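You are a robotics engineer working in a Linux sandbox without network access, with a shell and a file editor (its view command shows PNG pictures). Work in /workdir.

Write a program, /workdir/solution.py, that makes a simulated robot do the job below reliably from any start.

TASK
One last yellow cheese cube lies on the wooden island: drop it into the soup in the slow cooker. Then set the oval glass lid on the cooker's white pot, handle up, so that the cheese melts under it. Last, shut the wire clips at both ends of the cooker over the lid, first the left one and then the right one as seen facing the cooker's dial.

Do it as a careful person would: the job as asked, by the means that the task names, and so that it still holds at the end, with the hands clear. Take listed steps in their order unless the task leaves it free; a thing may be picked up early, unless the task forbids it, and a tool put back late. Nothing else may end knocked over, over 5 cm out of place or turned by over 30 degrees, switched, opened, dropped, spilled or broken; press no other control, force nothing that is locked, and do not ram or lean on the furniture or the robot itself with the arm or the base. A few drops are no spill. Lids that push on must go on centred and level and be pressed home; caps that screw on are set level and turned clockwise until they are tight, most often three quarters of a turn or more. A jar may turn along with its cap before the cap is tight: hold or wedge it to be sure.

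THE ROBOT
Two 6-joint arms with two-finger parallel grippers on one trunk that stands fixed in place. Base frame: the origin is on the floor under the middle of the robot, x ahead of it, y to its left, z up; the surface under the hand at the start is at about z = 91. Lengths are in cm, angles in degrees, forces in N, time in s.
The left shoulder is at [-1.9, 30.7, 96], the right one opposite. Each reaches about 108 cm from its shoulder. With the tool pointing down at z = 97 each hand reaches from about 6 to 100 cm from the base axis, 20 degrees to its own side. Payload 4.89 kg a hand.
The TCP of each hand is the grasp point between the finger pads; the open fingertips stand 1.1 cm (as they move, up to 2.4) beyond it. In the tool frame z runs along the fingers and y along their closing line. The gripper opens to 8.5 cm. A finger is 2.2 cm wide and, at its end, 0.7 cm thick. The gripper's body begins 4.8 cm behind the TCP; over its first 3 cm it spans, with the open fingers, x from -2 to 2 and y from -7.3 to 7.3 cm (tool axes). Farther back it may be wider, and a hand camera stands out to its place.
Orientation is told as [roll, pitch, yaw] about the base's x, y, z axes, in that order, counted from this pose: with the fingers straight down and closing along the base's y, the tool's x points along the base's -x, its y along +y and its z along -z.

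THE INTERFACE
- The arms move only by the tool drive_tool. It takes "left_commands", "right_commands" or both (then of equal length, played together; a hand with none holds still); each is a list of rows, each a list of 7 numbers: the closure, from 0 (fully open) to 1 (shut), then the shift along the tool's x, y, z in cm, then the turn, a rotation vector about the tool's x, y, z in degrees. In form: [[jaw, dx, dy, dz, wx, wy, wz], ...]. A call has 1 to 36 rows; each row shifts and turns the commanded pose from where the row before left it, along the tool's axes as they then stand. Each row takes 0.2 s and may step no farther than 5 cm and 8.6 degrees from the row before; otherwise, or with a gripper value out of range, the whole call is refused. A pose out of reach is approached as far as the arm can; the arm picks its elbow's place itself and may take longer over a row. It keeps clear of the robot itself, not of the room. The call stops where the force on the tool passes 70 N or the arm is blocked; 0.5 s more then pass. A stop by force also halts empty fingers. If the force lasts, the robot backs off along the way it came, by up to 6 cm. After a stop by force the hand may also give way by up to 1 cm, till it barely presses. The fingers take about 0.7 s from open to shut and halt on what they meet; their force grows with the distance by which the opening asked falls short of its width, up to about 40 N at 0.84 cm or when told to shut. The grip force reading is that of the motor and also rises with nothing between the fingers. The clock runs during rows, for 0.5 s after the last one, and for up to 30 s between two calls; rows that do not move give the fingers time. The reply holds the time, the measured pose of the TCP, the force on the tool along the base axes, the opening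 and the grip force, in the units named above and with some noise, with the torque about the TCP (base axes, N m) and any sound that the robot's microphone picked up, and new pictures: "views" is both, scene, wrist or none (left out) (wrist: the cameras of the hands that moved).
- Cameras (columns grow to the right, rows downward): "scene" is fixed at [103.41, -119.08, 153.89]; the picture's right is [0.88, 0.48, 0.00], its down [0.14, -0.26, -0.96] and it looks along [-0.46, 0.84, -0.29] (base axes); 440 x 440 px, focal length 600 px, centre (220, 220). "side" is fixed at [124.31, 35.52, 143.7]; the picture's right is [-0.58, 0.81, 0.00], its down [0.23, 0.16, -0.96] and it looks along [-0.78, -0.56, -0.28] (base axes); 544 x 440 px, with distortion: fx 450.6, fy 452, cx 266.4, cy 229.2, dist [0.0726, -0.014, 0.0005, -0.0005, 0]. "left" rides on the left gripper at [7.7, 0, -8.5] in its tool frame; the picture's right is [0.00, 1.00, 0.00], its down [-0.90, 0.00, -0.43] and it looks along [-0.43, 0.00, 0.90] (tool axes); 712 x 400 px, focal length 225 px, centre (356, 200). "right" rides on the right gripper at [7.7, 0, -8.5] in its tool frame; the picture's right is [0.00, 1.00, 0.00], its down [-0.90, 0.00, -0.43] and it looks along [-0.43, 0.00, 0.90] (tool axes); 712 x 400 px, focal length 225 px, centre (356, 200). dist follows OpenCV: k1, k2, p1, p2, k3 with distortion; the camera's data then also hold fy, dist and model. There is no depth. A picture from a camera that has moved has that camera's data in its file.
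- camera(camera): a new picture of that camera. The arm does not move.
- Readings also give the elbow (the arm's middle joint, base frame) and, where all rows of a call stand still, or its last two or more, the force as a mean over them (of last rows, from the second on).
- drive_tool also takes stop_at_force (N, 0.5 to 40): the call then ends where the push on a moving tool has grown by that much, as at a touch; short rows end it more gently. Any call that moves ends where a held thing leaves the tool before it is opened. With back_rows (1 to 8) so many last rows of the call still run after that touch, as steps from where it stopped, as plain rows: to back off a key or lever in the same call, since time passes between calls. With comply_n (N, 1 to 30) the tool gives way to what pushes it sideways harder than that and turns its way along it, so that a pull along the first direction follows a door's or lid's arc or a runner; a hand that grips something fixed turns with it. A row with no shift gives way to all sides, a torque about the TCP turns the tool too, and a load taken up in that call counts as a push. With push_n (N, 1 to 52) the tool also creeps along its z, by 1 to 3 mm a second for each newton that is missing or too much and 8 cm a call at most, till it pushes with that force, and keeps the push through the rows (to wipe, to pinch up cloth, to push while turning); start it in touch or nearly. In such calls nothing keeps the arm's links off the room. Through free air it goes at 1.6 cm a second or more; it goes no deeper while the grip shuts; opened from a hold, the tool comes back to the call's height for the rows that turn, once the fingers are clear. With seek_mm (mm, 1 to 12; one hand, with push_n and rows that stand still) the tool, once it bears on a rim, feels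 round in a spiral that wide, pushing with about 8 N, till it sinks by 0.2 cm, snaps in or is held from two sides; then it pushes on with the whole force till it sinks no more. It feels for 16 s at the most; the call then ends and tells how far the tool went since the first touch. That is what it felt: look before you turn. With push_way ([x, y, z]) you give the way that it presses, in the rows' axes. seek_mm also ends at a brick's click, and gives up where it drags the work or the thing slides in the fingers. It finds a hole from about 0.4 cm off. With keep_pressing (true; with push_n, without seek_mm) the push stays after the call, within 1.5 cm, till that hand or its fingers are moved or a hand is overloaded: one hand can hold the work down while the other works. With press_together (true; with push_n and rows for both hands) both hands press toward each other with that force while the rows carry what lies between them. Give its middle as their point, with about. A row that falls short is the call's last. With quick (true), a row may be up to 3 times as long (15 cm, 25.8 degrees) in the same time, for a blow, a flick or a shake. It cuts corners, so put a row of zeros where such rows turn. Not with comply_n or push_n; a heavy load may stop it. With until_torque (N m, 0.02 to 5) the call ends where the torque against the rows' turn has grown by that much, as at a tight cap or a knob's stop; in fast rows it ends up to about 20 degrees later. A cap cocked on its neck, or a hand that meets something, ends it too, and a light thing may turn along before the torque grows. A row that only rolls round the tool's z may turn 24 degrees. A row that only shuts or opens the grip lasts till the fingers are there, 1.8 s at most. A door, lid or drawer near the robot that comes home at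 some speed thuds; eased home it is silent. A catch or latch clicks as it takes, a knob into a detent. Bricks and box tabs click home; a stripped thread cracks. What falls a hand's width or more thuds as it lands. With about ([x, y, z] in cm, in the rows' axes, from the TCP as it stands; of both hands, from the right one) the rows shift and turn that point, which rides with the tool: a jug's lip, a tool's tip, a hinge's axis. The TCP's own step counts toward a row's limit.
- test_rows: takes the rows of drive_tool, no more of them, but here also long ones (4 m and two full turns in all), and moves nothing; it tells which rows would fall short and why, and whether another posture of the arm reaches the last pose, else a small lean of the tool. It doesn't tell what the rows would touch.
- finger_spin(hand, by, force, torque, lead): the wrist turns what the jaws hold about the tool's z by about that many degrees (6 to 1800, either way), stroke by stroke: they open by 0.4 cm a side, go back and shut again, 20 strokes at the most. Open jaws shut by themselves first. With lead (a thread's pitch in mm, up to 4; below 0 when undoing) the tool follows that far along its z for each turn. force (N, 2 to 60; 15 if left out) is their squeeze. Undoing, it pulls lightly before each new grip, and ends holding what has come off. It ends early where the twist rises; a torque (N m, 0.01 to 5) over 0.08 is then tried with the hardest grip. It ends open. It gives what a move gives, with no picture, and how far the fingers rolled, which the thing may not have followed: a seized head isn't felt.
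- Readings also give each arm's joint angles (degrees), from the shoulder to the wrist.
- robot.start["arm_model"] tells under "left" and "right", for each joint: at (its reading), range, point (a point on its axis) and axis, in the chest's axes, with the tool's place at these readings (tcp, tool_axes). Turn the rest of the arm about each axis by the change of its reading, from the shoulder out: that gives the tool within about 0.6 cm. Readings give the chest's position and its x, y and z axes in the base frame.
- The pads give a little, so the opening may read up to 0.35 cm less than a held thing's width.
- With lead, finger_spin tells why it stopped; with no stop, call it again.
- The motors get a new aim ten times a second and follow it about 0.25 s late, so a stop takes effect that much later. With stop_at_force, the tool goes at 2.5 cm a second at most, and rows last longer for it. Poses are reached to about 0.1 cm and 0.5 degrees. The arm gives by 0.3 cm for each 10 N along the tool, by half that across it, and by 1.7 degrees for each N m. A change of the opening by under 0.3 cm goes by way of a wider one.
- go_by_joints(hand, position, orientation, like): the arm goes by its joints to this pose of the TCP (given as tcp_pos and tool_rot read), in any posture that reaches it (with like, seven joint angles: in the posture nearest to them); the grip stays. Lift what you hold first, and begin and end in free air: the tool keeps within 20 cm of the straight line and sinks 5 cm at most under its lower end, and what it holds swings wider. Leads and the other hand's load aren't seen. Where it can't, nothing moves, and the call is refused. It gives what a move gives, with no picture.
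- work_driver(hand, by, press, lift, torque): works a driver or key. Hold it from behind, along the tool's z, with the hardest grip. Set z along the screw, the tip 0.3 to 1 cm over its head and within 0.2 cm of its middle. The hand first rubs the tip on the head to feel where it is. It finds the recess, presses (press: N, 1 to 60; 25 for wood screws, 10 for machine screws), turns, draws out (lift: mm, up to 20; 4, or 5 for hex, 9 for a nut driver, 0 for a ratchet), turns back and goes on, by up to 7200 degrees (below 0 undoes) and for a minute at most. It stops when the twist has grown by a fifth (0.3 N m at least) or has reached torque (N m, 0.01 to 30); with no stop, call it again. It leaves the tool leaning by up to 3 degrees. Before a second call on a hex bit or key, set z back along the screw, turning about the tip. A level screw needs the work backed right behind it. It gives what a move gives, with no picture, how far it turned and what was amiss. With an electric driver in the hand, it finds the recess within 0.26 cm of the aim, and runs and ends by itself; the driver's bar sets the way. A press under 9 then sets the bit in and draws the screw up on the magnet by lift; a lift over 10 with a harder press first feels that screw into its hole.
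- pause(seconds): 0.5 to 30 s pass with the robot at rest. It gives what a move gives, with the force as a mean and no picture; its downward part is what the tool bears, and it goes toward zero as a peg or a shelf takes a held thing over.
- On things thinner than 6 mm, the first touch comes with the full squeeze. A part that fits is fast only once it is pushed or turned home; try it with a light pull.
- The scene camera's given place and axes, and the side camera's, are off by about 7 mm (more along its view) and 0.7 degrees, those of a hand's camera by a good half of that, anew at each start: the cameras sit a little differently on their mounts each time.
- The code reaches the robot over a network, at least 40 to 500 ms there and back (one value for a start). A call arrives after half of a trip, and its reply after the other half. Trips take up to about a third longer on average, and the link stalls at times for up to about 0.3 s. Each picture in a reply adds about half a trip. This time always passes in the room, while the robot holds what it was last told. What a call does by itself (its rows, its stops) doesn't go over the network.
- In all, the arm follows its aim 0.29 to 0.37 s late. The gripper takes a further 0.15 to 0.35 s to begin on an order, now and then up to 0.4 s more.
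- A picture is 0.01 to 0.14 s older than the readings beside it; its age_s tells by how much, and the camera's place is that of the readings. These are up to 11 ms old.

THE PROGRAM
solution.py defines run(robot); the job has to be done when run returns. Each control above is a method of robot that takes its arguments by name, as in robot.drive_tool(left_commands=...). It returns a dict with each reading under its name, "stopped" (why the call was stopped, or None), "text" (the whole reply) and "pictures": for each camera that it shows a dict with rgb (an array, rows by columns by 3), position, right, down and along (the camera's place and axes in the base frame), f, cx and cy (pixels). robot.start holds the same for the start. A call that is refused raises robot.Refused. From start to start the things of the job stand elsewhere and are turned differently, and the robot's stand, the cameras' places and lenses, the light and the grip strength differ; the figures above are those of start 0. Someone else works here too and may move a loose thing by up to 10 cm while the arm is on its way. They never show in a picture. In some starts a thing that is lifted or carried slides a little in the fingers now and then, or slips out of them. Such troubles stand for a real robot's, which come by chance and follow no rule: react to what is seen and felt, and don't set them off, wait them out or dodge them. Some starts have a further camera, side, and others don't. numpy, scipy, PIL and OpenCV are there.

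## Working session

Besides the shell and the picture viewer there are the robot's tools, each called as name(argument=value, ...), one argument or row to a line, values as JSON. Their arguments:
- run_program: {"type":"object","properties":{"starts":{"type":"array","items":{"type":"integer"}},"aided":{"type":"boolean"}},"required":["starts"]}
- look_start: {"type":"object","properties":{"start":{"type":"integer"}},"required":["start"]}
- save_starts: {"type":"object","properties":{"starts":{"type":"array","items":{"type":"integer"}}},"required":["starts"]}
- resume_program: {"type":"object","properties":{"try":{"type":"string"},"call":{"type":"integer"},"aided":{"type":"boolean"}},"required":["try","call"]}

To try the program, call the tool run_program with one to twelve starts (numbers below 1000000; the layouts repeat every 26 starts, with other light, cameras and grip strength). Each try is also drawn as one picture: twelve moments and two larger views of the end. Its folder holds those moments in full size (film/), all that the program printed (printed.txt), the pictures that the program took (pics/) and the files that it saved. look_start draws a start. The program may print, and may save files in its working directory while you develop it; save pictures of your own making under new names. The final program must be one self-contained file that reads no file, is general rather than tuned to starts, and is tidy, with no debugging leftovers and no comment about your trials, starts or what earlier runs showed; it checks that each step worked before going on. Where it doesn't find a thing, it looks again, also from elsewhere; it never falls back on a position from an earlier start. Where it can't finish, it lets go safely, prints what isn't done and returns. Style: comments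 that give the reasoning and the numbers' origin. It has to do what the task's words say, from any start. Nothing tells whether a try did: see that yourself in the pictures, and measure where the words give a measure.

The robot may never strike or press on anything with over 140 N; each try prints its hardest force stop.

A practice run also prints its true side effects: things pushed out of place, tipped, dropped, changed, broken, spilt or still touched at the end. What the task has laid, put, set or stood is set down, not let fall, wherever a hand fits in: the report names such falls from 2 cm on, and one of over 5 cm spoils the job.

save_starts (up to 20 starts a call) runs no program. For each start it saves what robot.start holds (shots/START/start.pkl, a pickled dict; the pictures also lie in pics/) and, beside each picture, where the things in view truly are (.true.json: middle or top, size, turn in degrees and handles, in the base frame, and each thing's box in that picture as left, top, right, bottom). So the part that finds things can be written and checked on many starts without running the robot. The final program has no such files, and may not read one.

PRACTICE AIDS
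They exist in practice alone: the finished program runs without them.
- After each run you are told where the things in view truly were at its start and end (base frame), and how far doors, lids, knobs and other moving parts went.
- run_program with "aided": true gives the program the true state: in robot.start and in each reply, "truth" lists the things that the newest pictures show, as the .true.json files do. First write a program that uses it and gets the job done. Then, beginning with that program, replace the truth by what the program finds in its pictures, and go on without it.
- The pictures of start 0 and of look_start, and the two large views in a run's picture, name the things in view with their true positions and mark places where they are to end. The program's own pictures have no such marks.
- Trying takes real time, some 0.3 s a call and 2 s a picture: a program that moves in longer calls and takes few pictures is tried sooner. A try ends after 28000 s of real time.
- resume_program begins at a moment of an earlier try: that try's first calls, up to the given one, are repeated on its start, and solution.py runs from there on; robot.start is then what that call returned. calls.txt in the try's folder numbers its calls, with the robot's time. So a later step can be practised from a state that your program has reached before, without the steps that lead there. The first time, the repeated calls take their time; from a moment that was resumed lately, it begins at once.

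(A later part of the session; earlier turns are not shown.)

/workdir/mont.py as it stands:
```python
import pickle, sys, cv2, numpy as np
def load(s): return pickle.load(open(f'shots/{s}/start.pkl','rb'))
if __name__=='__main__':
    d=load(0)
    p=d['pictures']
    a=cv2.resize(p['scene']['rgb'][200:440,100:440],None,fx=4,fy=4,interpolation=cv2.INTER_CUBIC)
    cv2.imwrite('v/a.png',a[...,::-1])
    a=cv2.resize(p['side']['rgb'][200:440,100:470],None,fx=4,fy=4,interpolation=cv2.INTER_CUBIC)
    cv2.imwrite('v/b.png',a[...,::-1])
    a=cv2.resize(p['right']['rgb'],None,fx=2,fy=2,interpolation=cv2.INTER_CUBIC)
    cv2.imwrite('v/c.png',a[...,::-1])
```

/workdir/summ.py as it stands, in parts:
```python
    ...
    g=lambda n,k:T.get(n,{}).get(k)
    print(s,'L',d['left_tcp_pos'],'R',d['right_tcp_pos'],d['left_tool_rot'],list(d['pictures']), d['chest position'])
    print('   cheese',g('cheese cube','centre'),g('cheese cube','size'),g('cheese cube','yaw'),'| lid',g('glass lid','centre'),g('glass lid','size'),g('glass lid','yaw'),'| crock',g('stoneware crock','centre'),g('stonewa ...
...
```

View /workdir/v/a.png

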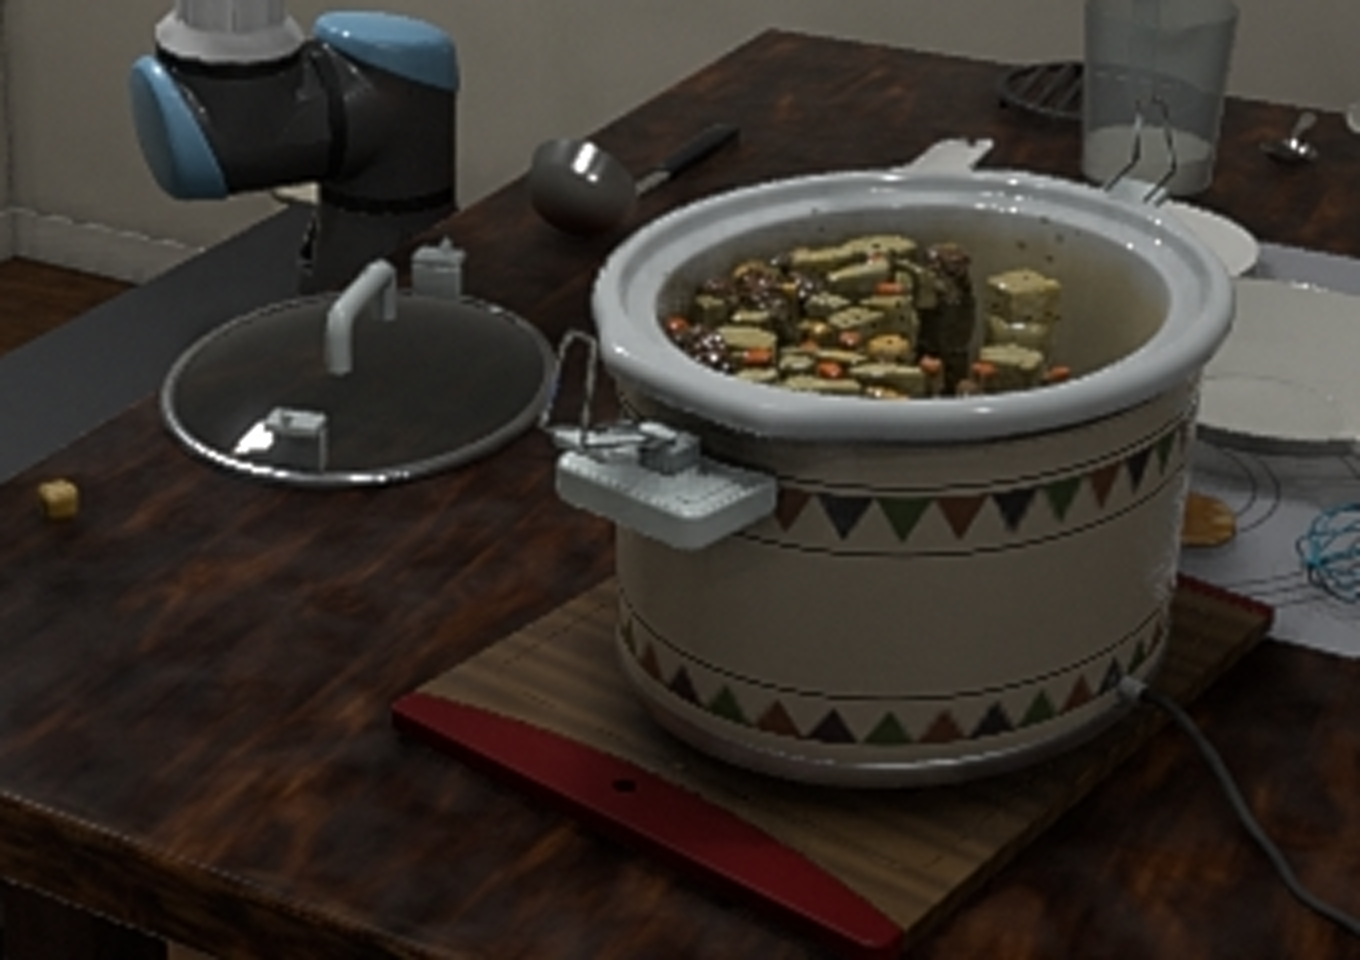

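View /workdir/v/b.png

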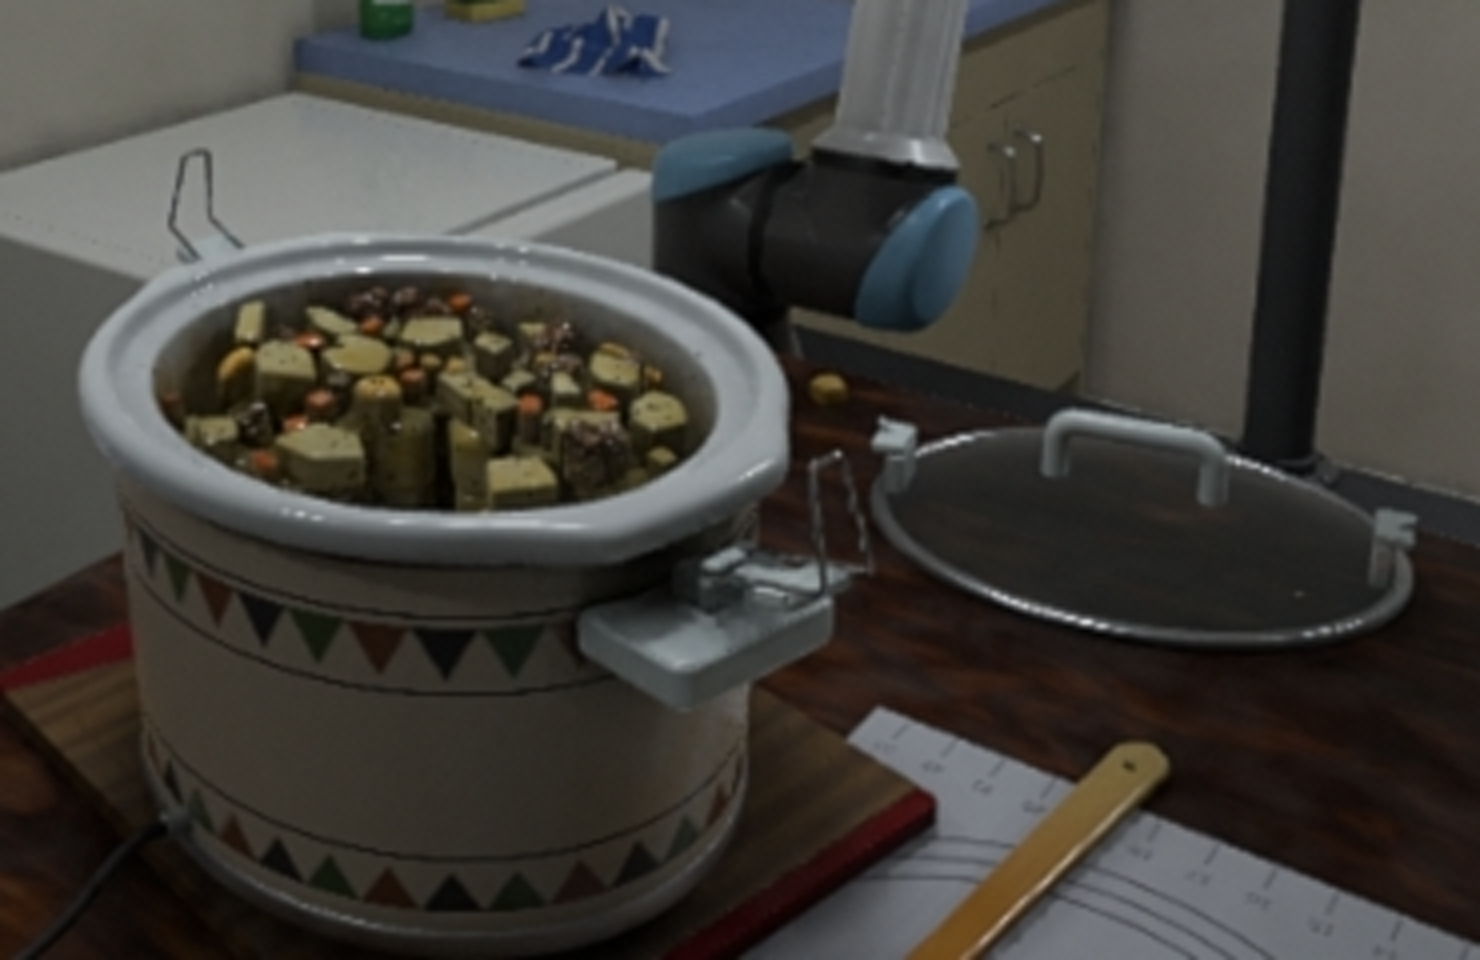

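View /workdir/v/c.png

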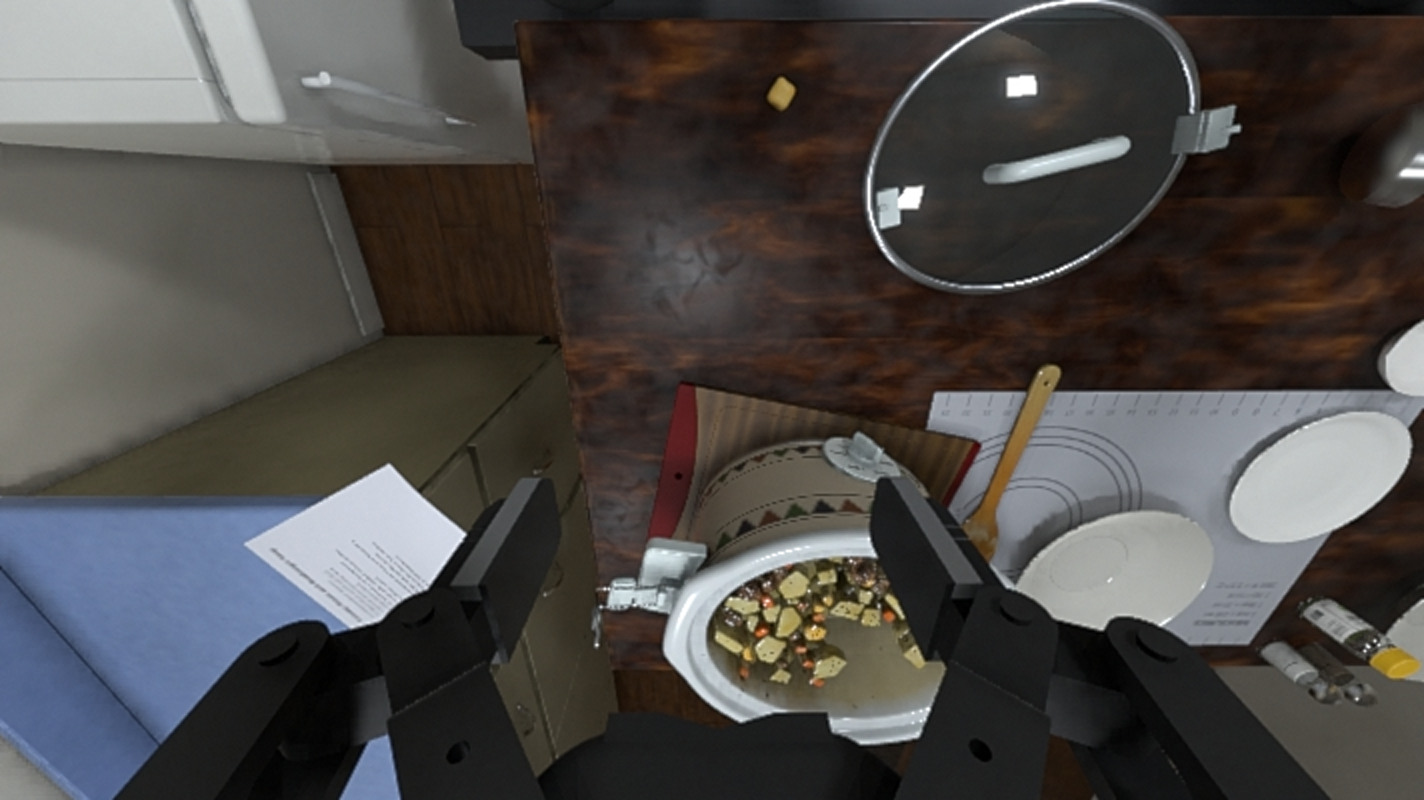

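```bash
cd /workdir; cat > m2.py <<'E'
from mont import *
def mont(ims,n):
    h=max(i.shape[0] for i in ims); w=max(i.shape[1] for i in ims)
    rows=(len(ims)+n-1)//n
    M=np.zeros((rows*h,n*w,3),np.uint8)
    for k,i in enumerate(ims):
        M[(k//n)*h:(k//n)*h+i.shape[0],(k%n)*w:(k%n)*w+i.shape[1]]=i
    return M
if __name__=='__main__':
    ims=[]
    for s in [1,2,6,8,10,11,13,15,22,23,24,25]:
        i=load(s)['pictures']['right']['rgb'].copy(); cv2.putText(i,str(s),(5,25),0,1,(255,0,0),2); ims.append(cv2.resize(i,None,fx=.8,fy=.8,interpolation=cv2.INTER_AREA))
    cv2.imwrite('v/a.png',mont(ims,3)[...,::-1])
    ims=[]
    for s in [1,2,6,8,10,11,13,15,22,23,24,25]:
        i=load(s)['pictures']['scene']['rgb'].copy(); cv2.putText(i,str(s),(5,25),0,1,(255,0,0),2); ims.append(i)
    cv2.imwrite('v/b.png',mont(ims,4)[...,::-1])
    for s in range(26):
        p=load(s)['pictures']
        print(s,[(c,p[c]['rgb'].shape[:2],p[c]['f'],p[c]['cx'],p[c]['cy'],'dist' in p[c]) for c in p], p['scene']['position'])
E
python3 m2.py
```

```text
0 [('scene', (440, 440), 600.1, 220.0, 220.0, False), ('right', (400, 712), 225.0, 356.0, 200.0, False), ('left', (400, 712), 225.0, 356.0, 200.0, False), ('side', (440, 544), 450.6, 266.4, 229.2, True)] [ 103.41 -119.08  153.89]
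1 [('scene', (440, 440), 462.6, 220.0, 220.0, False), ('right', (400, 712), 225.0, 356.0, 200.0, False), ('left', (400, 712), 225.0, 356.0, 200.0, False), ('side', (440, 544), 464.3, 266.4, 229.2, True)] [102.9  -53.02 171.36]
2 [('scene', (440, 440), 472.9, 220.0, 220.0, False), ('right', (400, 712), 225.0, 356.0, 200.0, False), ('left', (400, 712), 225.0, 356.0, 200.0, False), ('side', (440, 544), 465.2, 266.4, 229.2, True)] [ 94.46 -67.24 165.71]
3 [('scene', (440, 440), 588.3, 220.0, 220.0, False), ('right', (400, 712), 225.0, 356.0, 200.0, False), ('left', (400, 712), 225.0, 356.0, 200.0, False), ('side', (440, 544), 488.8, 266.4, 229.2, True)] [ 110.25 -114.27  154.91]
4 [('scene', (440, 440), 431.6, 220.0, 220.0, False), ('right', (400, 712), 225.0, 356.0, 200.0, False), ('left', (400, 712), 225.0, 356.0, 200.0, False), ('side', (440, 544), 443.5, 266.4, 229.2, True)] [ 96.22 -65.7  166.12]
5 [('scene', (440, 440), 472.5, 220.0, 220.0, False), ('right', (400, 712), 225.0, 356.0, 200.0, False), ('left', (400, 712), 225.0, 356.0, 200.0, False), ('side', (440, 544), 524.2, 266.4, 229.2, True)] [ 92.48 -66.36 166.98]
6 [('scene', (440, 440), 328.0, 220.0, 220.0, False), ('right', (400, 712), 225.0, 356.0, 200.0, False), ('left', (400, 712), 225.0, 356.0, 200.0, False), ('side', (440, 544), 452.0, 266.4, 229.2, True)] [ 70.9  -75.87 167.76]
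7 [('scene', (440, 440), 320.1, 220.0, 220.0, False), ('right', (400, 712), 225.0, 356.0, 200.0, False), ('left', (400, 712), 225.0, 356.0, 200.0, False), ('side', (440, 544), 463.5, 266.4, 229.2, True)] [ 69.84 -75.18 166.18]
8 [('scene', (440, 440), 408.8, 220.0, 220.0, False), ('right', (400, 712), 225.0, 356.0, 200.0, False), ('left', (400, 712), 225.0, 356.0, 200.0, False), ('side', (440, 544), 471.9, 266.4, 229.2, True)] [126.48 -50.3  171.94]
9 [('scene', (440, 440), 588.5, 220.0, 220.0, False), ('right', (400, 712), 225.0, 356.0, 200.0, False), ('left', (400, 712), 225.0, 356.0, 200.0, False), ('side', (440, 544), 424.7, 266.4, 229.2, True)] [128.79 -91.38 159.49]
10 [('scene', (440, 440), 545.3, 220.0, 220.0, False), ('right', (400, 712), 225.0, 356.0, 200.0, False), ('left', (400, 712), 225.0, 356.0, 200.0, False), ('side', (440, 544), 563.7, 266.4, 229.2, True)] [142.7    5.18 208.2 ]
11 [('scene', (440, 440), 485.3, 220.0, 220.0, False), ('right', (400, 712), 225.0, 356.0, 200.0, False), ('left', (400, 712), 225.0, 356.0, 200.0, False), ('side', (440, 544), 462.4, 266.4, 229.2, True)] [147.59 -50.71 153.06]
12 [('scene', (440, 440), 401.3, 220.0, 220.0, False), ('right', (400, 712), 225.0, 356.0, 200.0, False), ('left', (400, 712), 225.0, 356.0, 200.0, False), ('side', (440, 544), 519.0, 266.4, 229.2, True)] [110.96 -66.1  178.53]
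13 [('scene', (440, 440), 474.1, 220.0, 220.0, False), ('right', (400, 712), 225.0, 356.0, 200.0, False), ('left', (400, 712), 225.0, 356.0, 200.0, False), ('side', (440, 544), 475.2, 266.4, 229.2, True)] [118.99 -98.39 139.7 ]
14 [('scene', (440, 440), 468.5, 220.0, 220.0, False), ('right', (400, 712), 225.0, 356.0, 200.0, False), ('left', (400, 712), 225.0, 356.0, 200.0, False), ('side', (440, 544), 425.5, 266.4, 229.2, True)] [102.42 -75.89 139.89]
15 [('scene', (440, 440), 489.1, 220.0, 220.0, False), ('right', (400, 712), 225.0, 356.0, 200.0, False), ('left', (400, 712), 225.0, 356.0, 200.0, False), ('side', (440, 544), 517.3, 266.4, 229.2, True)] [ -9.46  68.18 137.07]
16 [('scene', (440, 440), 545.8, 220.0, 220.0, False), ('right', (400, 712), 225.0, 356.0, 200.0, False), ('left', (400, 712), 225.0, 356.0, 200.0, False), ('side', (440, 544), 478.5, 266.4, 229.2, True)] [  57.95 -112.5   184.63]
17 [('scene', (440, 440), 498.6, 220.0, 220.0, False), ('right', (400, 712), 225.0, 356.0, 200.0, False), ('left', (400, 712), 225.0, 356.0, 200.0, False), ('side', (440, 544), 549.0, 266.4, 229.2, True)] [115.02   0.32 187.86]
18 [('scene', (440, 440), 380.9, 220.0, 220.0, False), ('right', (400, 712), 225.0, 356.0, 200.0, False), ('left', (400, 712), 225.0, 356.0, 200.0, False), ('side', (440, 544), 463.9, 266.4, 229.2, True)] [ 59.61 -84.76 165.16]
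19 [('scene', (440, 440), 467.1, 220.0, 220.0, False), ('right', (400, 712), 225.0, 356.0, 200.0, False), ('left', (400, 712), 225.0, 356.0, 200.0, False), ('side', (440, 544), 601.9, 266.4, 229.2, True)] [ 66.96 -62.01 185.98]
20 [('scene', (440, 440), 432.9, 220.0, 220.0, False), ('right', (400, 712), 225.0, 356.0, 200.0, False), ('left', (400, 712), 225.0, 356.0, 200.0, False), ('side', (440, 544), 425.9, 266.4, 229.2, True)] [101.4  -60.19 167.13]
21 [('scene', (440, 440), 429.6, 220.0, 220.0, False), ('right', (400, 712), 225.0, 356.0, 200.0, False), ('left', (400, 712), 225.0, 356.0, 200.0, False), ('side', (440, 544), 445.9, 266.4, 229.2, True)] [ 96.83 -51.78 182.56]
22 [('scene', (440, 440), 391.3, 220.0, 220.0, False), ('right', (400, 712), 225.0, 356.0, 200.0, False), ('left', (400, 712), 225.0, 356.0, 200.0, False), ('side', (440, 544), 445.4, 266.4, 229.2, True)] [102.74 -79.43 144.45]
23 [('scene', (440, 440), 348.9, 220.0, 220.0, False), ('right', (400, 712), 225.0, 356.0, 200.0, False), ('left', (400, 712), 225.0, 356.0, 200.0, False), ('side', (440, 544), 456.6, 266.4, 229.2, True)] [ 61.84 -72.47 187.13]
24 [('scene', (440, 440), 557.0, 220.0, 220.0, False), ('right', (400, 712), 225.0, 356.0, 200.0, False), ('left', (400, 712), 225.0, 356.0, 200.0, False), ('side', (440, 544), 375.7, 266.4, 229.2, True)] [ 114.35 -119.47  181.06]
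25 [('scene', (440, 440), 379.8, 220.0, 220.0, False), ('right', (400, 712), 225.0, 356.0, 200.0, False), ('left', (400, 712), 225.0, 356.0, 200.0, False), ('side', (440, 544), 601.9, 266.4, 229.2, True)] [ 83.14  48.96 179.86]
```

View /workdir/v/a.png

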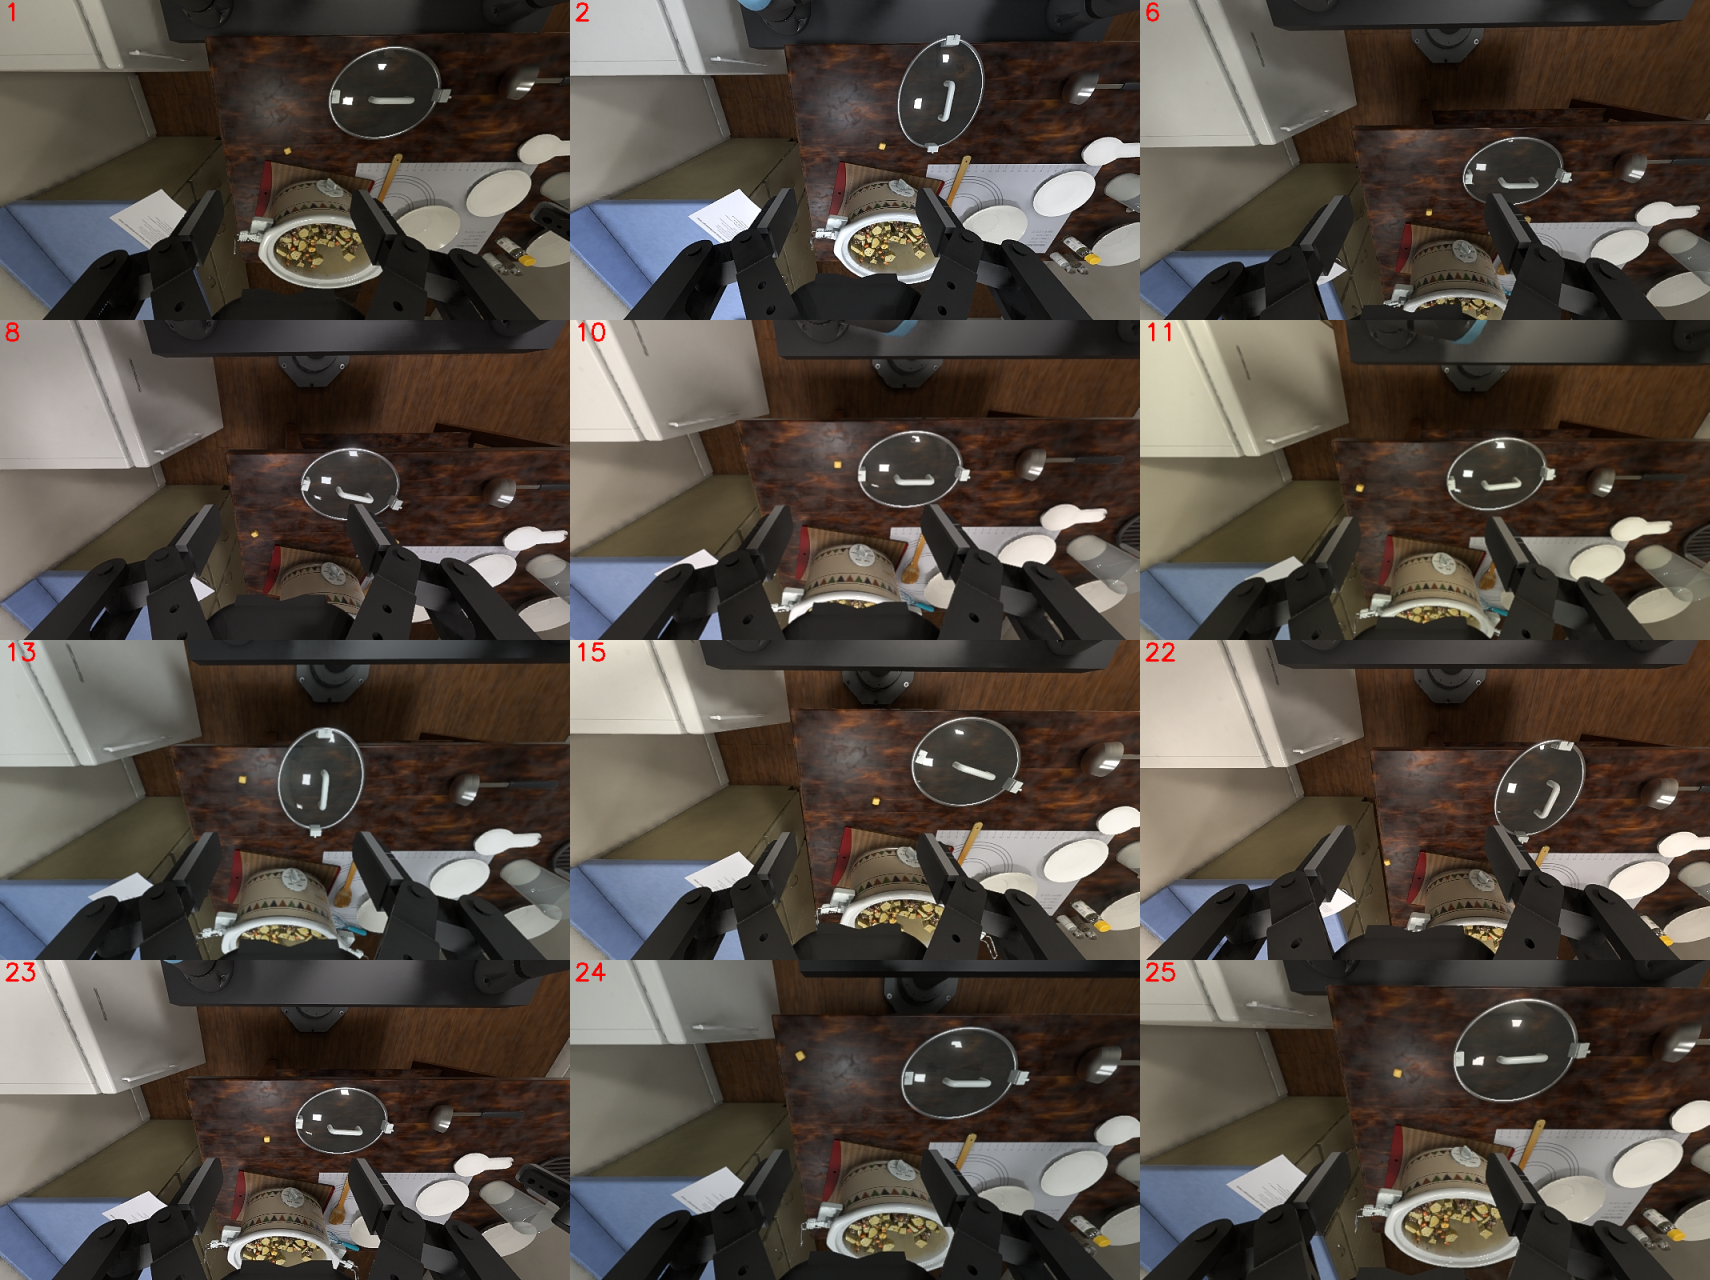

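View /workdir/v/b.png

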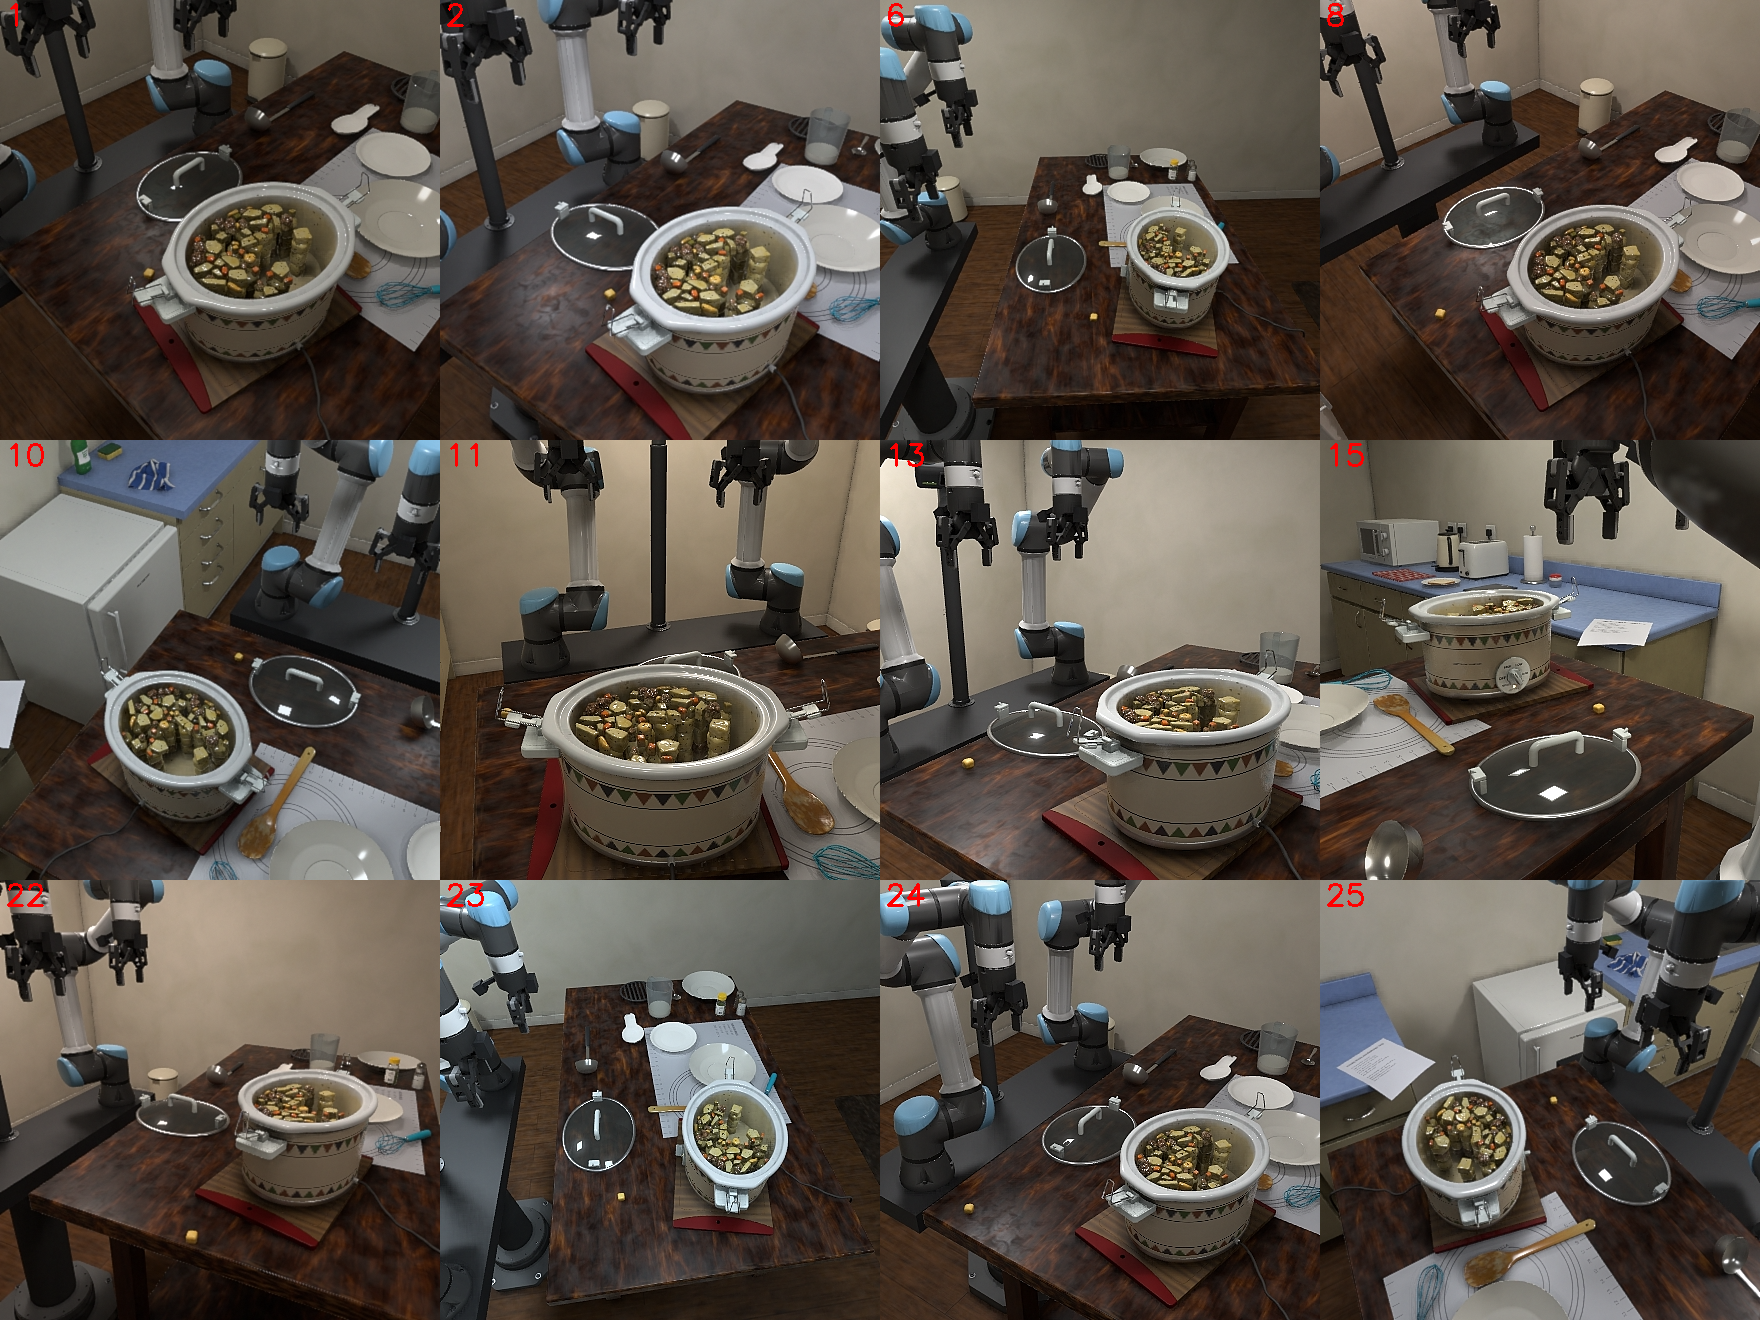

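```bash
cd /workdir; mkdir -p dev; cat > dev/base.py <<'E'
import numpy as np, cv2, pickle
from scipy.spatial.transform import Rotation as Rot
R0=np.diag([-1.,1.,-1.])
UP=np.array([0,0,1.])
def unit(v): v=np.asarray(v,float); return v/np.linalg.norm(v)
def rot(axis,deg): return Rot.from_rotvec(unit(axis)*np.radians(deg)).as_matrix()
def rpy2R(r): return Rot.from_euler('xyz',r,degrees=True).as_matrix()@R0
def R2rpy(R): return Rot.from_matrix(R@R0).as_euler('xyz',degrees=True)
def heading(a): return np.array([np.cos(np.radians(a)),np.sin(np.radians(a)),0])
def frame(z,y):
    z=unit(z); x=unit(np.cross(y,z)); return np.column_stack([x,np.cross(z,x),z])
class Kin:
    def __init__(s,start,hand):
        m=start['arm_model'][hand]; c=np.array(start['chest position']); 
        k=[0,1,3,4,5,6]
        s.at=np.array(m['at'])[k]; s.rng=np.array(m['range'])[k]; s.pt=np.array(m['point'])[k]+c; s.ax=np.array([unit(a) for a in np.array(m['axis'])[k]])
        s.tcp=np.array(m['tcp'])+c; s.R=Rot.from_matrix(np.array(m['tool_axes']).T).as_matrix()
    def fk(s,q):
        R=np.eye(3); t=np.zeros(3); P=[];A=[]
        for i in range(6):
            P.append(R@s.pt[i]+t); A.append(R@s.ax[i])
            r=cv2.Rodrigues(s.ax[i]*np.radians(q[i]-s.at[i]))[0]
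            t=t+R@(s.pt[i]-r@s.pt[i]); R=R@r
        return R@s.tcp+t,R@s.R,np.array(P),np.array(A)
    def ik(s,p,R,q,n=30):
        q=np.array(q,float)
        for _ in range(n):
            p0,Rc,P,A=s.fk(q)
            e=np.r_[p-p0,30*cv2.Rodrigues(R@Rc.T)[0].ravel()]
            if np.linalg.norm(e)<.02: return q,0.
            J=np.vstack([np.cross(A,p0-P).T,30*A.T])
            d=np.degrees(J.T@np.linalg.solve(J@J.T+.3*np.eye(6),e))
            d*=min(1,20/np.abs(d).max())
            q=np.clip(q+d,s.rng[:,0],s.rng[:,1])
        return q,np.linalg.norm(e)
    def path(s,q,p,R):
        p0,Rc,_,_=s.fk(q); w=Rot.from_matrix(R@Rc.T).as_rotvec()
        n=int(max(np.linalg.norm(p-p0)/8,np.degrees(np.linalg.norm(w))/15))+1; worst=0
        for i in range(1,n+1):
            q,e=s.ik(p0+(p-p0)*i/n,Rot.from_rotvec(w*i/n).as_matrix()@Rc,q); worst=max(worst,e)
        return q,worst
class Arm:
    def __init__(s,robot,hand,state):
        s.robot=robot; s.hand=hand; s.st=state; s.jaw=0.
    @property
    def p(s): return np.array(s.st[s.hand+'_tcp_pos'])
    @property
    def R(s): return rpy2R(s.st[s.hand+'_tool_rot'])
    @property
    def F(s): return np.array(s.st[s.hand+'_ft_force'])
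    @property
    def gap(s): return s.st[s.hand+'_finger_gap']
    @property
    def q(s): return np.array(s.st[s.hand+'_joint angles'])[[0,1,3,4,5,6]]
    def rows(s,poses,step=4.,turn=8.):
        p,R=s.p,s.R; rows=[]
        for p1,R1 in poses:
            p1=np.asarray(p1,float)
            w=Rot.from_matrix(R.T@R1).as_rotvec(); n=int(max(np.linalg.norm(p1-p)/step,np.degrees(np.linalg.norm(w))/turn))+1
            for i in range(n):
                rows.append([s.jaw]+list((R@Rot.from_rotvec(w*i/n).as_matrix()).T@(p1-p)/n)+list(np.degrees(w)/n))
            p,R=p1,R1
        return [[float(x) for x in r] for r in rows]
    def drive(s,rows,**kw):
        for i in range(0,len(rows),36):
            r=s.robot.drive_tool(**{s.hand+'_commands':rows[i:i+36]},**kw); s.st.update(r)
            if r['stopped']: print('STOP',r['stopped']); break
        return r
    def move(s,p,R=None,step=4.,turn=8.,**kw):
        R=s.R if R is None else R
        r=s.drive(s.rows([(p,R)],step,turn),**kw)
        print(s.hand,'t',r['clock'],'to',np.round(p,2),'err',np.round(s.p-p,2),'rerr %.2f'%np.degrees(np.linalg.norm(Rot.from_matrix(s.R.T@R).as_rotvec())),'F',s.F,'gap',s.gap,'q',s.q)
        return r
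    def grip(s,gap):
        s.jaw=float(np.clip(1-gap/8.5,0,1)); r=s.drive([[s.jaw,0,0,0,0,0,0]])
        print('grip',gap,'->',s.gap,s.st[s.hand+'_grasp_force']); return r
    def look(s,name=None,cam=None):
        r=s.robot.camera(camera=cam or s.hand); s.st.update(r); P=r['pictures'][cam or s.hand]
        if name: pickle.dump(dict(P,tcp=s.p,R=s.R,gap=s.gap,truth=r.get('truth')),open(name+'.pkl','wb'))
        return P
CAMP=np.array([7.7,0,-8.5]); CAMR=np.array([[0,1,0],[-.9026,0,-.4305],[-.4305,0,.9026]]).T
def campose(c,target,right):
    a=unit(np.array(target,float)-c); d=unit(np.cross(a,right)); r=np.cross(d,a)
    R=np.column_stack([r,d,a])@CAMR.T
    return np.array(c)-R@CAMP,R
def truth(robot):
    T={}
    for t in robot.start['truth'] if isinstance(robot.start['truth'],list) else robot.start['truth']['things']: T.setdefault(t['name'],t)
    return T
E
cat > dev/reach.py <<'E'
import sys; sys.path.insert(0,'dev')
from base import *
st=pickle.load(open('shots/0/start.pkl','rb'))
K={h:Kin(st,h) for h in('left','right')}
bar=heading(76)
for c in [(70,-15),(70,-10),(80,0),(80,-10),(80,-30),(85,-35),(90,-30),(90,-20),(90,0),(95,-5)]:
  out=[]
  for h in K:
    k=K[h]
    for az in (-14,None):
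      a=az if az is not None else np.degrees(np.arctan2(c[1]-k.pt[0][1],c[0]-6))
      for tilt in range(0,90,5):
        z=heading(a)*np.sin(np.radians(tilt))-UP*np.cos(np.radians(tilt))
        R=frame(z,np.cross(z,bar))
        q,e=k.path(k.at,np.array([*c,122.]),R)
        if e<.05 and q[2]>15: break
      out.append(f'{h} az{a:.0f} tilt {tilt}')
  print(c,out)
E
python3 dev/reach.py
```

```text
(70, -15) ['left az-14 tilt 25', 'left az-42 tilt 20', 'right az-14 tilt 0', 'right az23 tilt 0']
(70, -10) ['left az-14 tilt 15', 'left az-39 tilt 15', 'right az-14 tilt 0', 'right az27 tilt 0']
(80, 0) ['left az-14 tilt 20', 'left az-30 tilt 20', 'right az-14 tilt 25', 'right az30 tilt 20']
(80, -10) ['left az-14 tilt 35', 'left az-35 tilt 30', 'right az-14 tilt 15', 'right az23 tilt 15']
(80, -30) ['left az-14 tilt 85', 'left az-44 tilt 65', 'right az-14 tilt 5', 'right az9 tilt 5']
(85, -35) ['left az-14 tilt 85', 'left az-44 tilt 85', 'right az-14 tilt 10', 'right az5 tilt 10']
(90, -30) ['left az-14 tilt 85', 'left az-41 tilt 85', 'right az-14 tilt 20', 'right az8 tilt 20']
(90, -20) ['left az-14 tilt 85', 'left az-36 tilt 70', 'right az-14 tilt 25', 'right az15 tilt 25']
(90, 0) ['left az-14 tilt 40', 'left az-27 tilt 40', 'right az-14 tilt 50', 'right az27 tilt 40']
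(95, -5) ['left az-14 tilt 60', 'left az-28 tilt 55', 'right az-14 tilt 55', 'right az23 tilt 45']
```

```bash
cd /workdir; cat > dev/e1.py <<'E'
def run(robot):
    st=dict(robot.start); L=Arm(robot,'left',st); Rr=Arm(robot,'right',st)
    T=truth(robot)
    for k in ('stoneware crock','glass lid','right lid clip'): print(T[k])
    c=np.array(T['stoneware crock']['centre']); u=heading(76); v=heading(-14)
    L.move([35,35,135])
    A=Rr
    # pot from above
    for i,(cam,tg,right) in enumerate([(c-v*6+UP*36,c+v*8,u),(c-v*0+UP*34-u*0,c+v*9,u)]):
        A.move(*campose(cam,tg,right)); A.look(f'pot{i}')
    cl=np.array(T['right lid clip']['pivot'])-u*3+UP*2
    for i,(cam,tg,right) in enumerate([(cl+UP*22-v*2,cl+v*4,u),(cl+UP*14-v*14,cl+v*2+UP*2,u),(cl+UP*1-v*16,cl+UP*4,u)]):
        A.move(*campose(cam,tg,right)); A.look(f'clip{i}')
    A.move(A.p+UP*14)
    cam=cl+UP*10-u*16
    A.move(*campose(cam,cl+UP*2,-v)); A.look('clip3')
    A.move(A.p+UP*10)
    A.move([45,-20,130],R0)
    ld=np.array(T['glass lid']['centre']); lu=heading(103); lv=heading(13)
    for i,(cam,tg,right) in enumerate([(ld+UP*28,ld+lv*7,lu),(ld+UP*16+lv*0-lu*18,ld+lu*3,-lv)]):
        A.move(*campose(cam,tg,right)); A.look(f'lid{i}')
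E
cat dev/base.py dev/e1.py > solution.py
```

```text
(no output)
```

run_program(
  starts=[0],
  aided=true,
)

```text
start 0: the program ran to its end; ended at 29 s after 20 calls; force stops 0; side effects: none; picture: runs/003_start0/film.png
truly, at the start (base frame, cm): cheese cube middle [22.8, -21.9, 91.8], turned -34.0 degrees; stoneware crock middle [70.0, -15.0, 105.5], turned -104.0 degrees; glass lid middle [28.4, 1.9, 94.8], turned 103.0 degrees; crock rim top [70.0, -15.0, 111.8], turned -104.0 degrees; left lid clip middle [74.8, 6.6, 111.1], turned to 16.0 degrees (shut 90.0, open 16.0); right lid clip middle [63.7, -36.2, 111.1], turned to 16.0 degrees (shut 90.0, open 16.0); carrot piece middle [60.5, -21.8, 109.6], turned -104.0 degrees; beef crumble middle [60.3, -20.6, 109.3], turned -104.0 degrees; beef crumble middle [61.7, -22.4, 109.6], turned -104.0 degrees; potato chunk middle [60.3, -17.3, 109.3], turned -104.0 degrees; beef crumble middle [62.8, -23.1, 109.9], turned -104.0 degrees; beef crumble middle [60.3, -15.7, 109.6], turned -104.0 degrees; beef crumble middle [63.8, -24.8, 109.9], turned -104.0 degrees; melting cheese piece middle [61.7, -9.0, 109.4], turned -104.0 degrees; potato chunk middle [63.6, -20.8, 109.4], turned -104.0 degrees; beef crumble middle [61.4, -10.5, 109.4], turned -104.0 degrees
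truly, at the end (base frame, cm): cheese cube middle [22.8, -21.9, 91.8], turned -34.0 degrees; stoneware crock middle [70.0, -15.0, 105.5], turned -104.0 degrees; glass lid middle [28.4, 1.9, 94.8], turned 103.0 degrees; crock rim top [70.0, -15.0, 111.8], turned -104.0 degrees; left lid clip middle [74.8, 6.6, 111.1], turned to 16.0 degrees (shut 90.0, open 16.0); right lid clip middle [63.7, -36.2, 111.1], turned to 16.0 degrees (shut 90.0, open 16.0); heat dial middle [56.5, -11.7, 98.3], turned to 60.0 degrees (shut 0.0, open 180.0); beef crumble middle [61.4, -10.5, 109.4], turned -104.0 degrees; melting cheese piece middle [61.7, -9.0, 109.4], turned -104.0 degrees; beef crumble middle [60.3, -15.7, 109.6], turned -104.0 degrees; potato chunk middle [60.3, -17.3, 109.3], turned -104.0 degrees; beef crumble middle [62.2, -14.8, 109.8], turned -104.0 degrees; potato chunk middle [63.3, -10.1, 109.7], turned -104.0 degrees; beef crumble middle [60.3, -20.6, 109.3], turned -104.0 degrees; beef crumble middle [63.7, -12.7, 109.6], turned -104.0 degrees; carrot piece middle [60.5, -21.8, 109.6], turned -104.0 degrees
truly, parts that move: left lid clip turns from 90 (shut) to 16 (open) degrees: 16 at the start, 16 to 16 on the way, 16 at the end; right lid clip turns from 90 (shut) to 16 (open) degrees: 16 at the start, 16 to 16 on the way, 16 at the end; heat dial turns from 0 (shut) to 180 (open) degrees: 60 at the start, 60 to 60 on the way, 60 at the end
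{'name': 'stoneware crock', 'centre': [70.0, -15.0, 105.5], 'size': [35.6, 28.1, 14.3], 'yaw': -104.0, 'tilt': 0, 'foot_top_z': [98.4, 112.7], 'handles': [[74.2, 1.9, 111.9], [65.8, -31.9, 111.9]]}
{'name': 'glass lid', 'centre': [28.4, 1.9, 94.8], 'size': [30.7, 24.7, 7.5], 'yaw': 103.0, 'tilt': 0, 'foot_top_z': [91.0, 98.5], 'handles': [[28.4, 1.9, 97.5]]}
{'name': 'right lid clip', 'centre': [63.7, -36.2, 111.1], 'handles': [[63.6, -36.8, 111.0]], 'moves': 'turns', 'axis': [-0.97, 0.24, 0.0], 'pivot': [64.5, -33.0, 110.3], 'now': 16.0, 'shut_open': [90.0, 16.0]}
left t 2.6 to [ 35  35 135] err [-0.08 -0.11 -0.04] rerr 0.22 F [-0.2  0.1  0.7] gap 8.51 q [-13.1 -20.6  74.   53.5  89.7 -13.1]
right t 5.3 to [ 71.02 -15.25 132.45] err [-5.42 -1.95 -0.16] rerr 2.40 F [-0.4  0.4  0.7] gap 8.53 q [10.1 40.6  2.2 39.8 88.8 21.9]
right t 6.8 to [ 75.81 -16.45 129.72] err [-9.93 -0.79  2.4 ] rerr 7.69 F [-1.6  0.7  0.4] gap 8.53 q [10.1 41.3  1.1 39.4 88.7 21.8]
right t 9.3 to [ 67.72 -36.89 124.57] err [-0.14 -0.04  0.14] rerr 0.46 F [-0.2 -0.1  0.1] gap 8.53 q [-8.4 26.5 39.  55.4 88.6  5.3]
right t 11.5 to [ 60.63 -35.13 122.34] err [ 0.04 -0.1  -0.27] rerr 0.50 F [ 0.5 -0.8  0. ] gap 8.53 q [ -5.1  -7.   95.7 115.6  94.3   8. ]
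right t 13.9 to [ 58.14 -34.51 118.56] err [-0.16 -0.01  0.  ] rerr 0.22 F [-0.9  0.2 -0.1] gap 8.53 q [ -0.6  -6.9 133.1 201.1 103.    3.4]
right t 16.0 to [ 57.98 -34.52 132.56] err [-0.09 -0.03 -0.1 ] rerr 0.22 F [-0.8 -0.3 -0.7] gap 8.53 q [ -0.6 -16.4 117.8 176.1 103.    3.4]
STOP stopped in row 5 (right hand): the arm was blocked (upper arm on something outside); the commanded pose is now the measured one
right t 17.6 to [ 62.64 -40.47 120.33] err [-3.42  4.73  9.02] rerr 73.09 F [-0.5  0.1 -0.1] gap 8.53 q [-17.  -19.9 119.2 165.1  70.3 -15.1]
right t 19.5 to [ 59.22 -35.74 139.35] err [0.13 0.18 0.22] rerr 0.14 F [ 0.4  0.  -0.6] gap 8.53 q [-16.7 -20.2 104.4 149.9  70.6 -14.8]
right t 22.3 to [ 45 -20 130] err [-0.31 -0.29 -0.37] rerr 0.30 F [ 0.7 -0.9  0.2] gap 8.53 q [11.8 -4.9 71.6 66.6 90.2 11.6]
right t 24.8 to [ 34.11   3.22 112.94] err [-0.07  0.22  0.17] rerr 0.36 F [-0.3 -0.1  0.3] gap 8.53 q [41.4  8.5 80.6 79.  84.9 28.1]
right t 28.7 to [ 30.03  -5.18 106.76] err [ 0.29 -0.12  0.06] rerr 0.60 F [-0.1  0.2  0.3] gap 8.53 q [ 22.6 -18.4 121.6 108.2  62.6 -79.2]
```

```bash
cd /workdir; ls runs/003_start0 runs/003_start0/pics; cat runs/003_start0/calls.txt | head -12; cat > dev/show.py <<'E'
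import sys,pickle,cv2,numpy as np
def mont(ims,n):
    h=max(i.shape[0] for i in ims); w=max(i.shape[1] for i in ims)
    rows=(len(ims)+n-1)//n
    M=np.zeros((rows*h,n*w,3),np.uint8)
    for k,i in enumerate(ims):
        M[(k//n)*h:(k//n)*h+i.shape[0],(k%n)*w:(k%n)*w+i.shape[1]]=i
    return M
if __name__=='__main__':
    ims=[]
    for f in sys.argv[3:]:
        i=pickle.load(open(f,'rb'))['rgb'].copy() if f.endswith('pkl') else cv2.imread(f)[...,::-1].copy()
        cv2.putText(i,f.split('/')[-1][:-4],(5,18),0,.6,(255,0,0),2); ims.append(i)
    M=mont(ims,int(sys.argv[1])); z=float(sys.argv[2])
    cv2.imwrite('v/a.png',cv2.resize(M,None,fx=z,fy=z,interpolation=cv2.INTER_CUBIC if z>1 else cv2.INTER_AREA)[...,::-1])
E
cd /workdir; python3 dev/show.py 2 1 runs/003_start0/{pot0,clip0,clip1,clip2,lid0,lid1}.pkl
```

```text
runs/003_start0:
calls.txt
clip0.pkl
clip1.pkl
clip2.pkl
clip3.pkl
film
film.png
lid0.pkl
lid1.pkl
pics
pot0.pkl
pot1.pkl
printed.txt
solution.py

runs/003_start0/pics:
000_left.json
000_left.png
000_right.json
000_right.png
000_scene.json
000_scene.png
000_side.json
000_side.png
004_right.json
004_right.png
006_right.json
006_right.png
008_right.json
008_right.png
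011_right.json
011_right.png
013_right.json
013_right.png
017_right.json
017_right.png
022_right.json
022_right.png
024_right.json
024_right.png
1 2.6 s drive_tool
2 5.3 s drive_tool
3 5.6 s camera
4 6.8 s drive_tool
5 7.1 s camera
6 9.3 s drive_tool
7 9.5 s camera
8 11.5 s drive_tool
9 11.8 s camera
10 13.9 s drive_tool
11 14.2 s camera
12 16.0 s drive_tool
```

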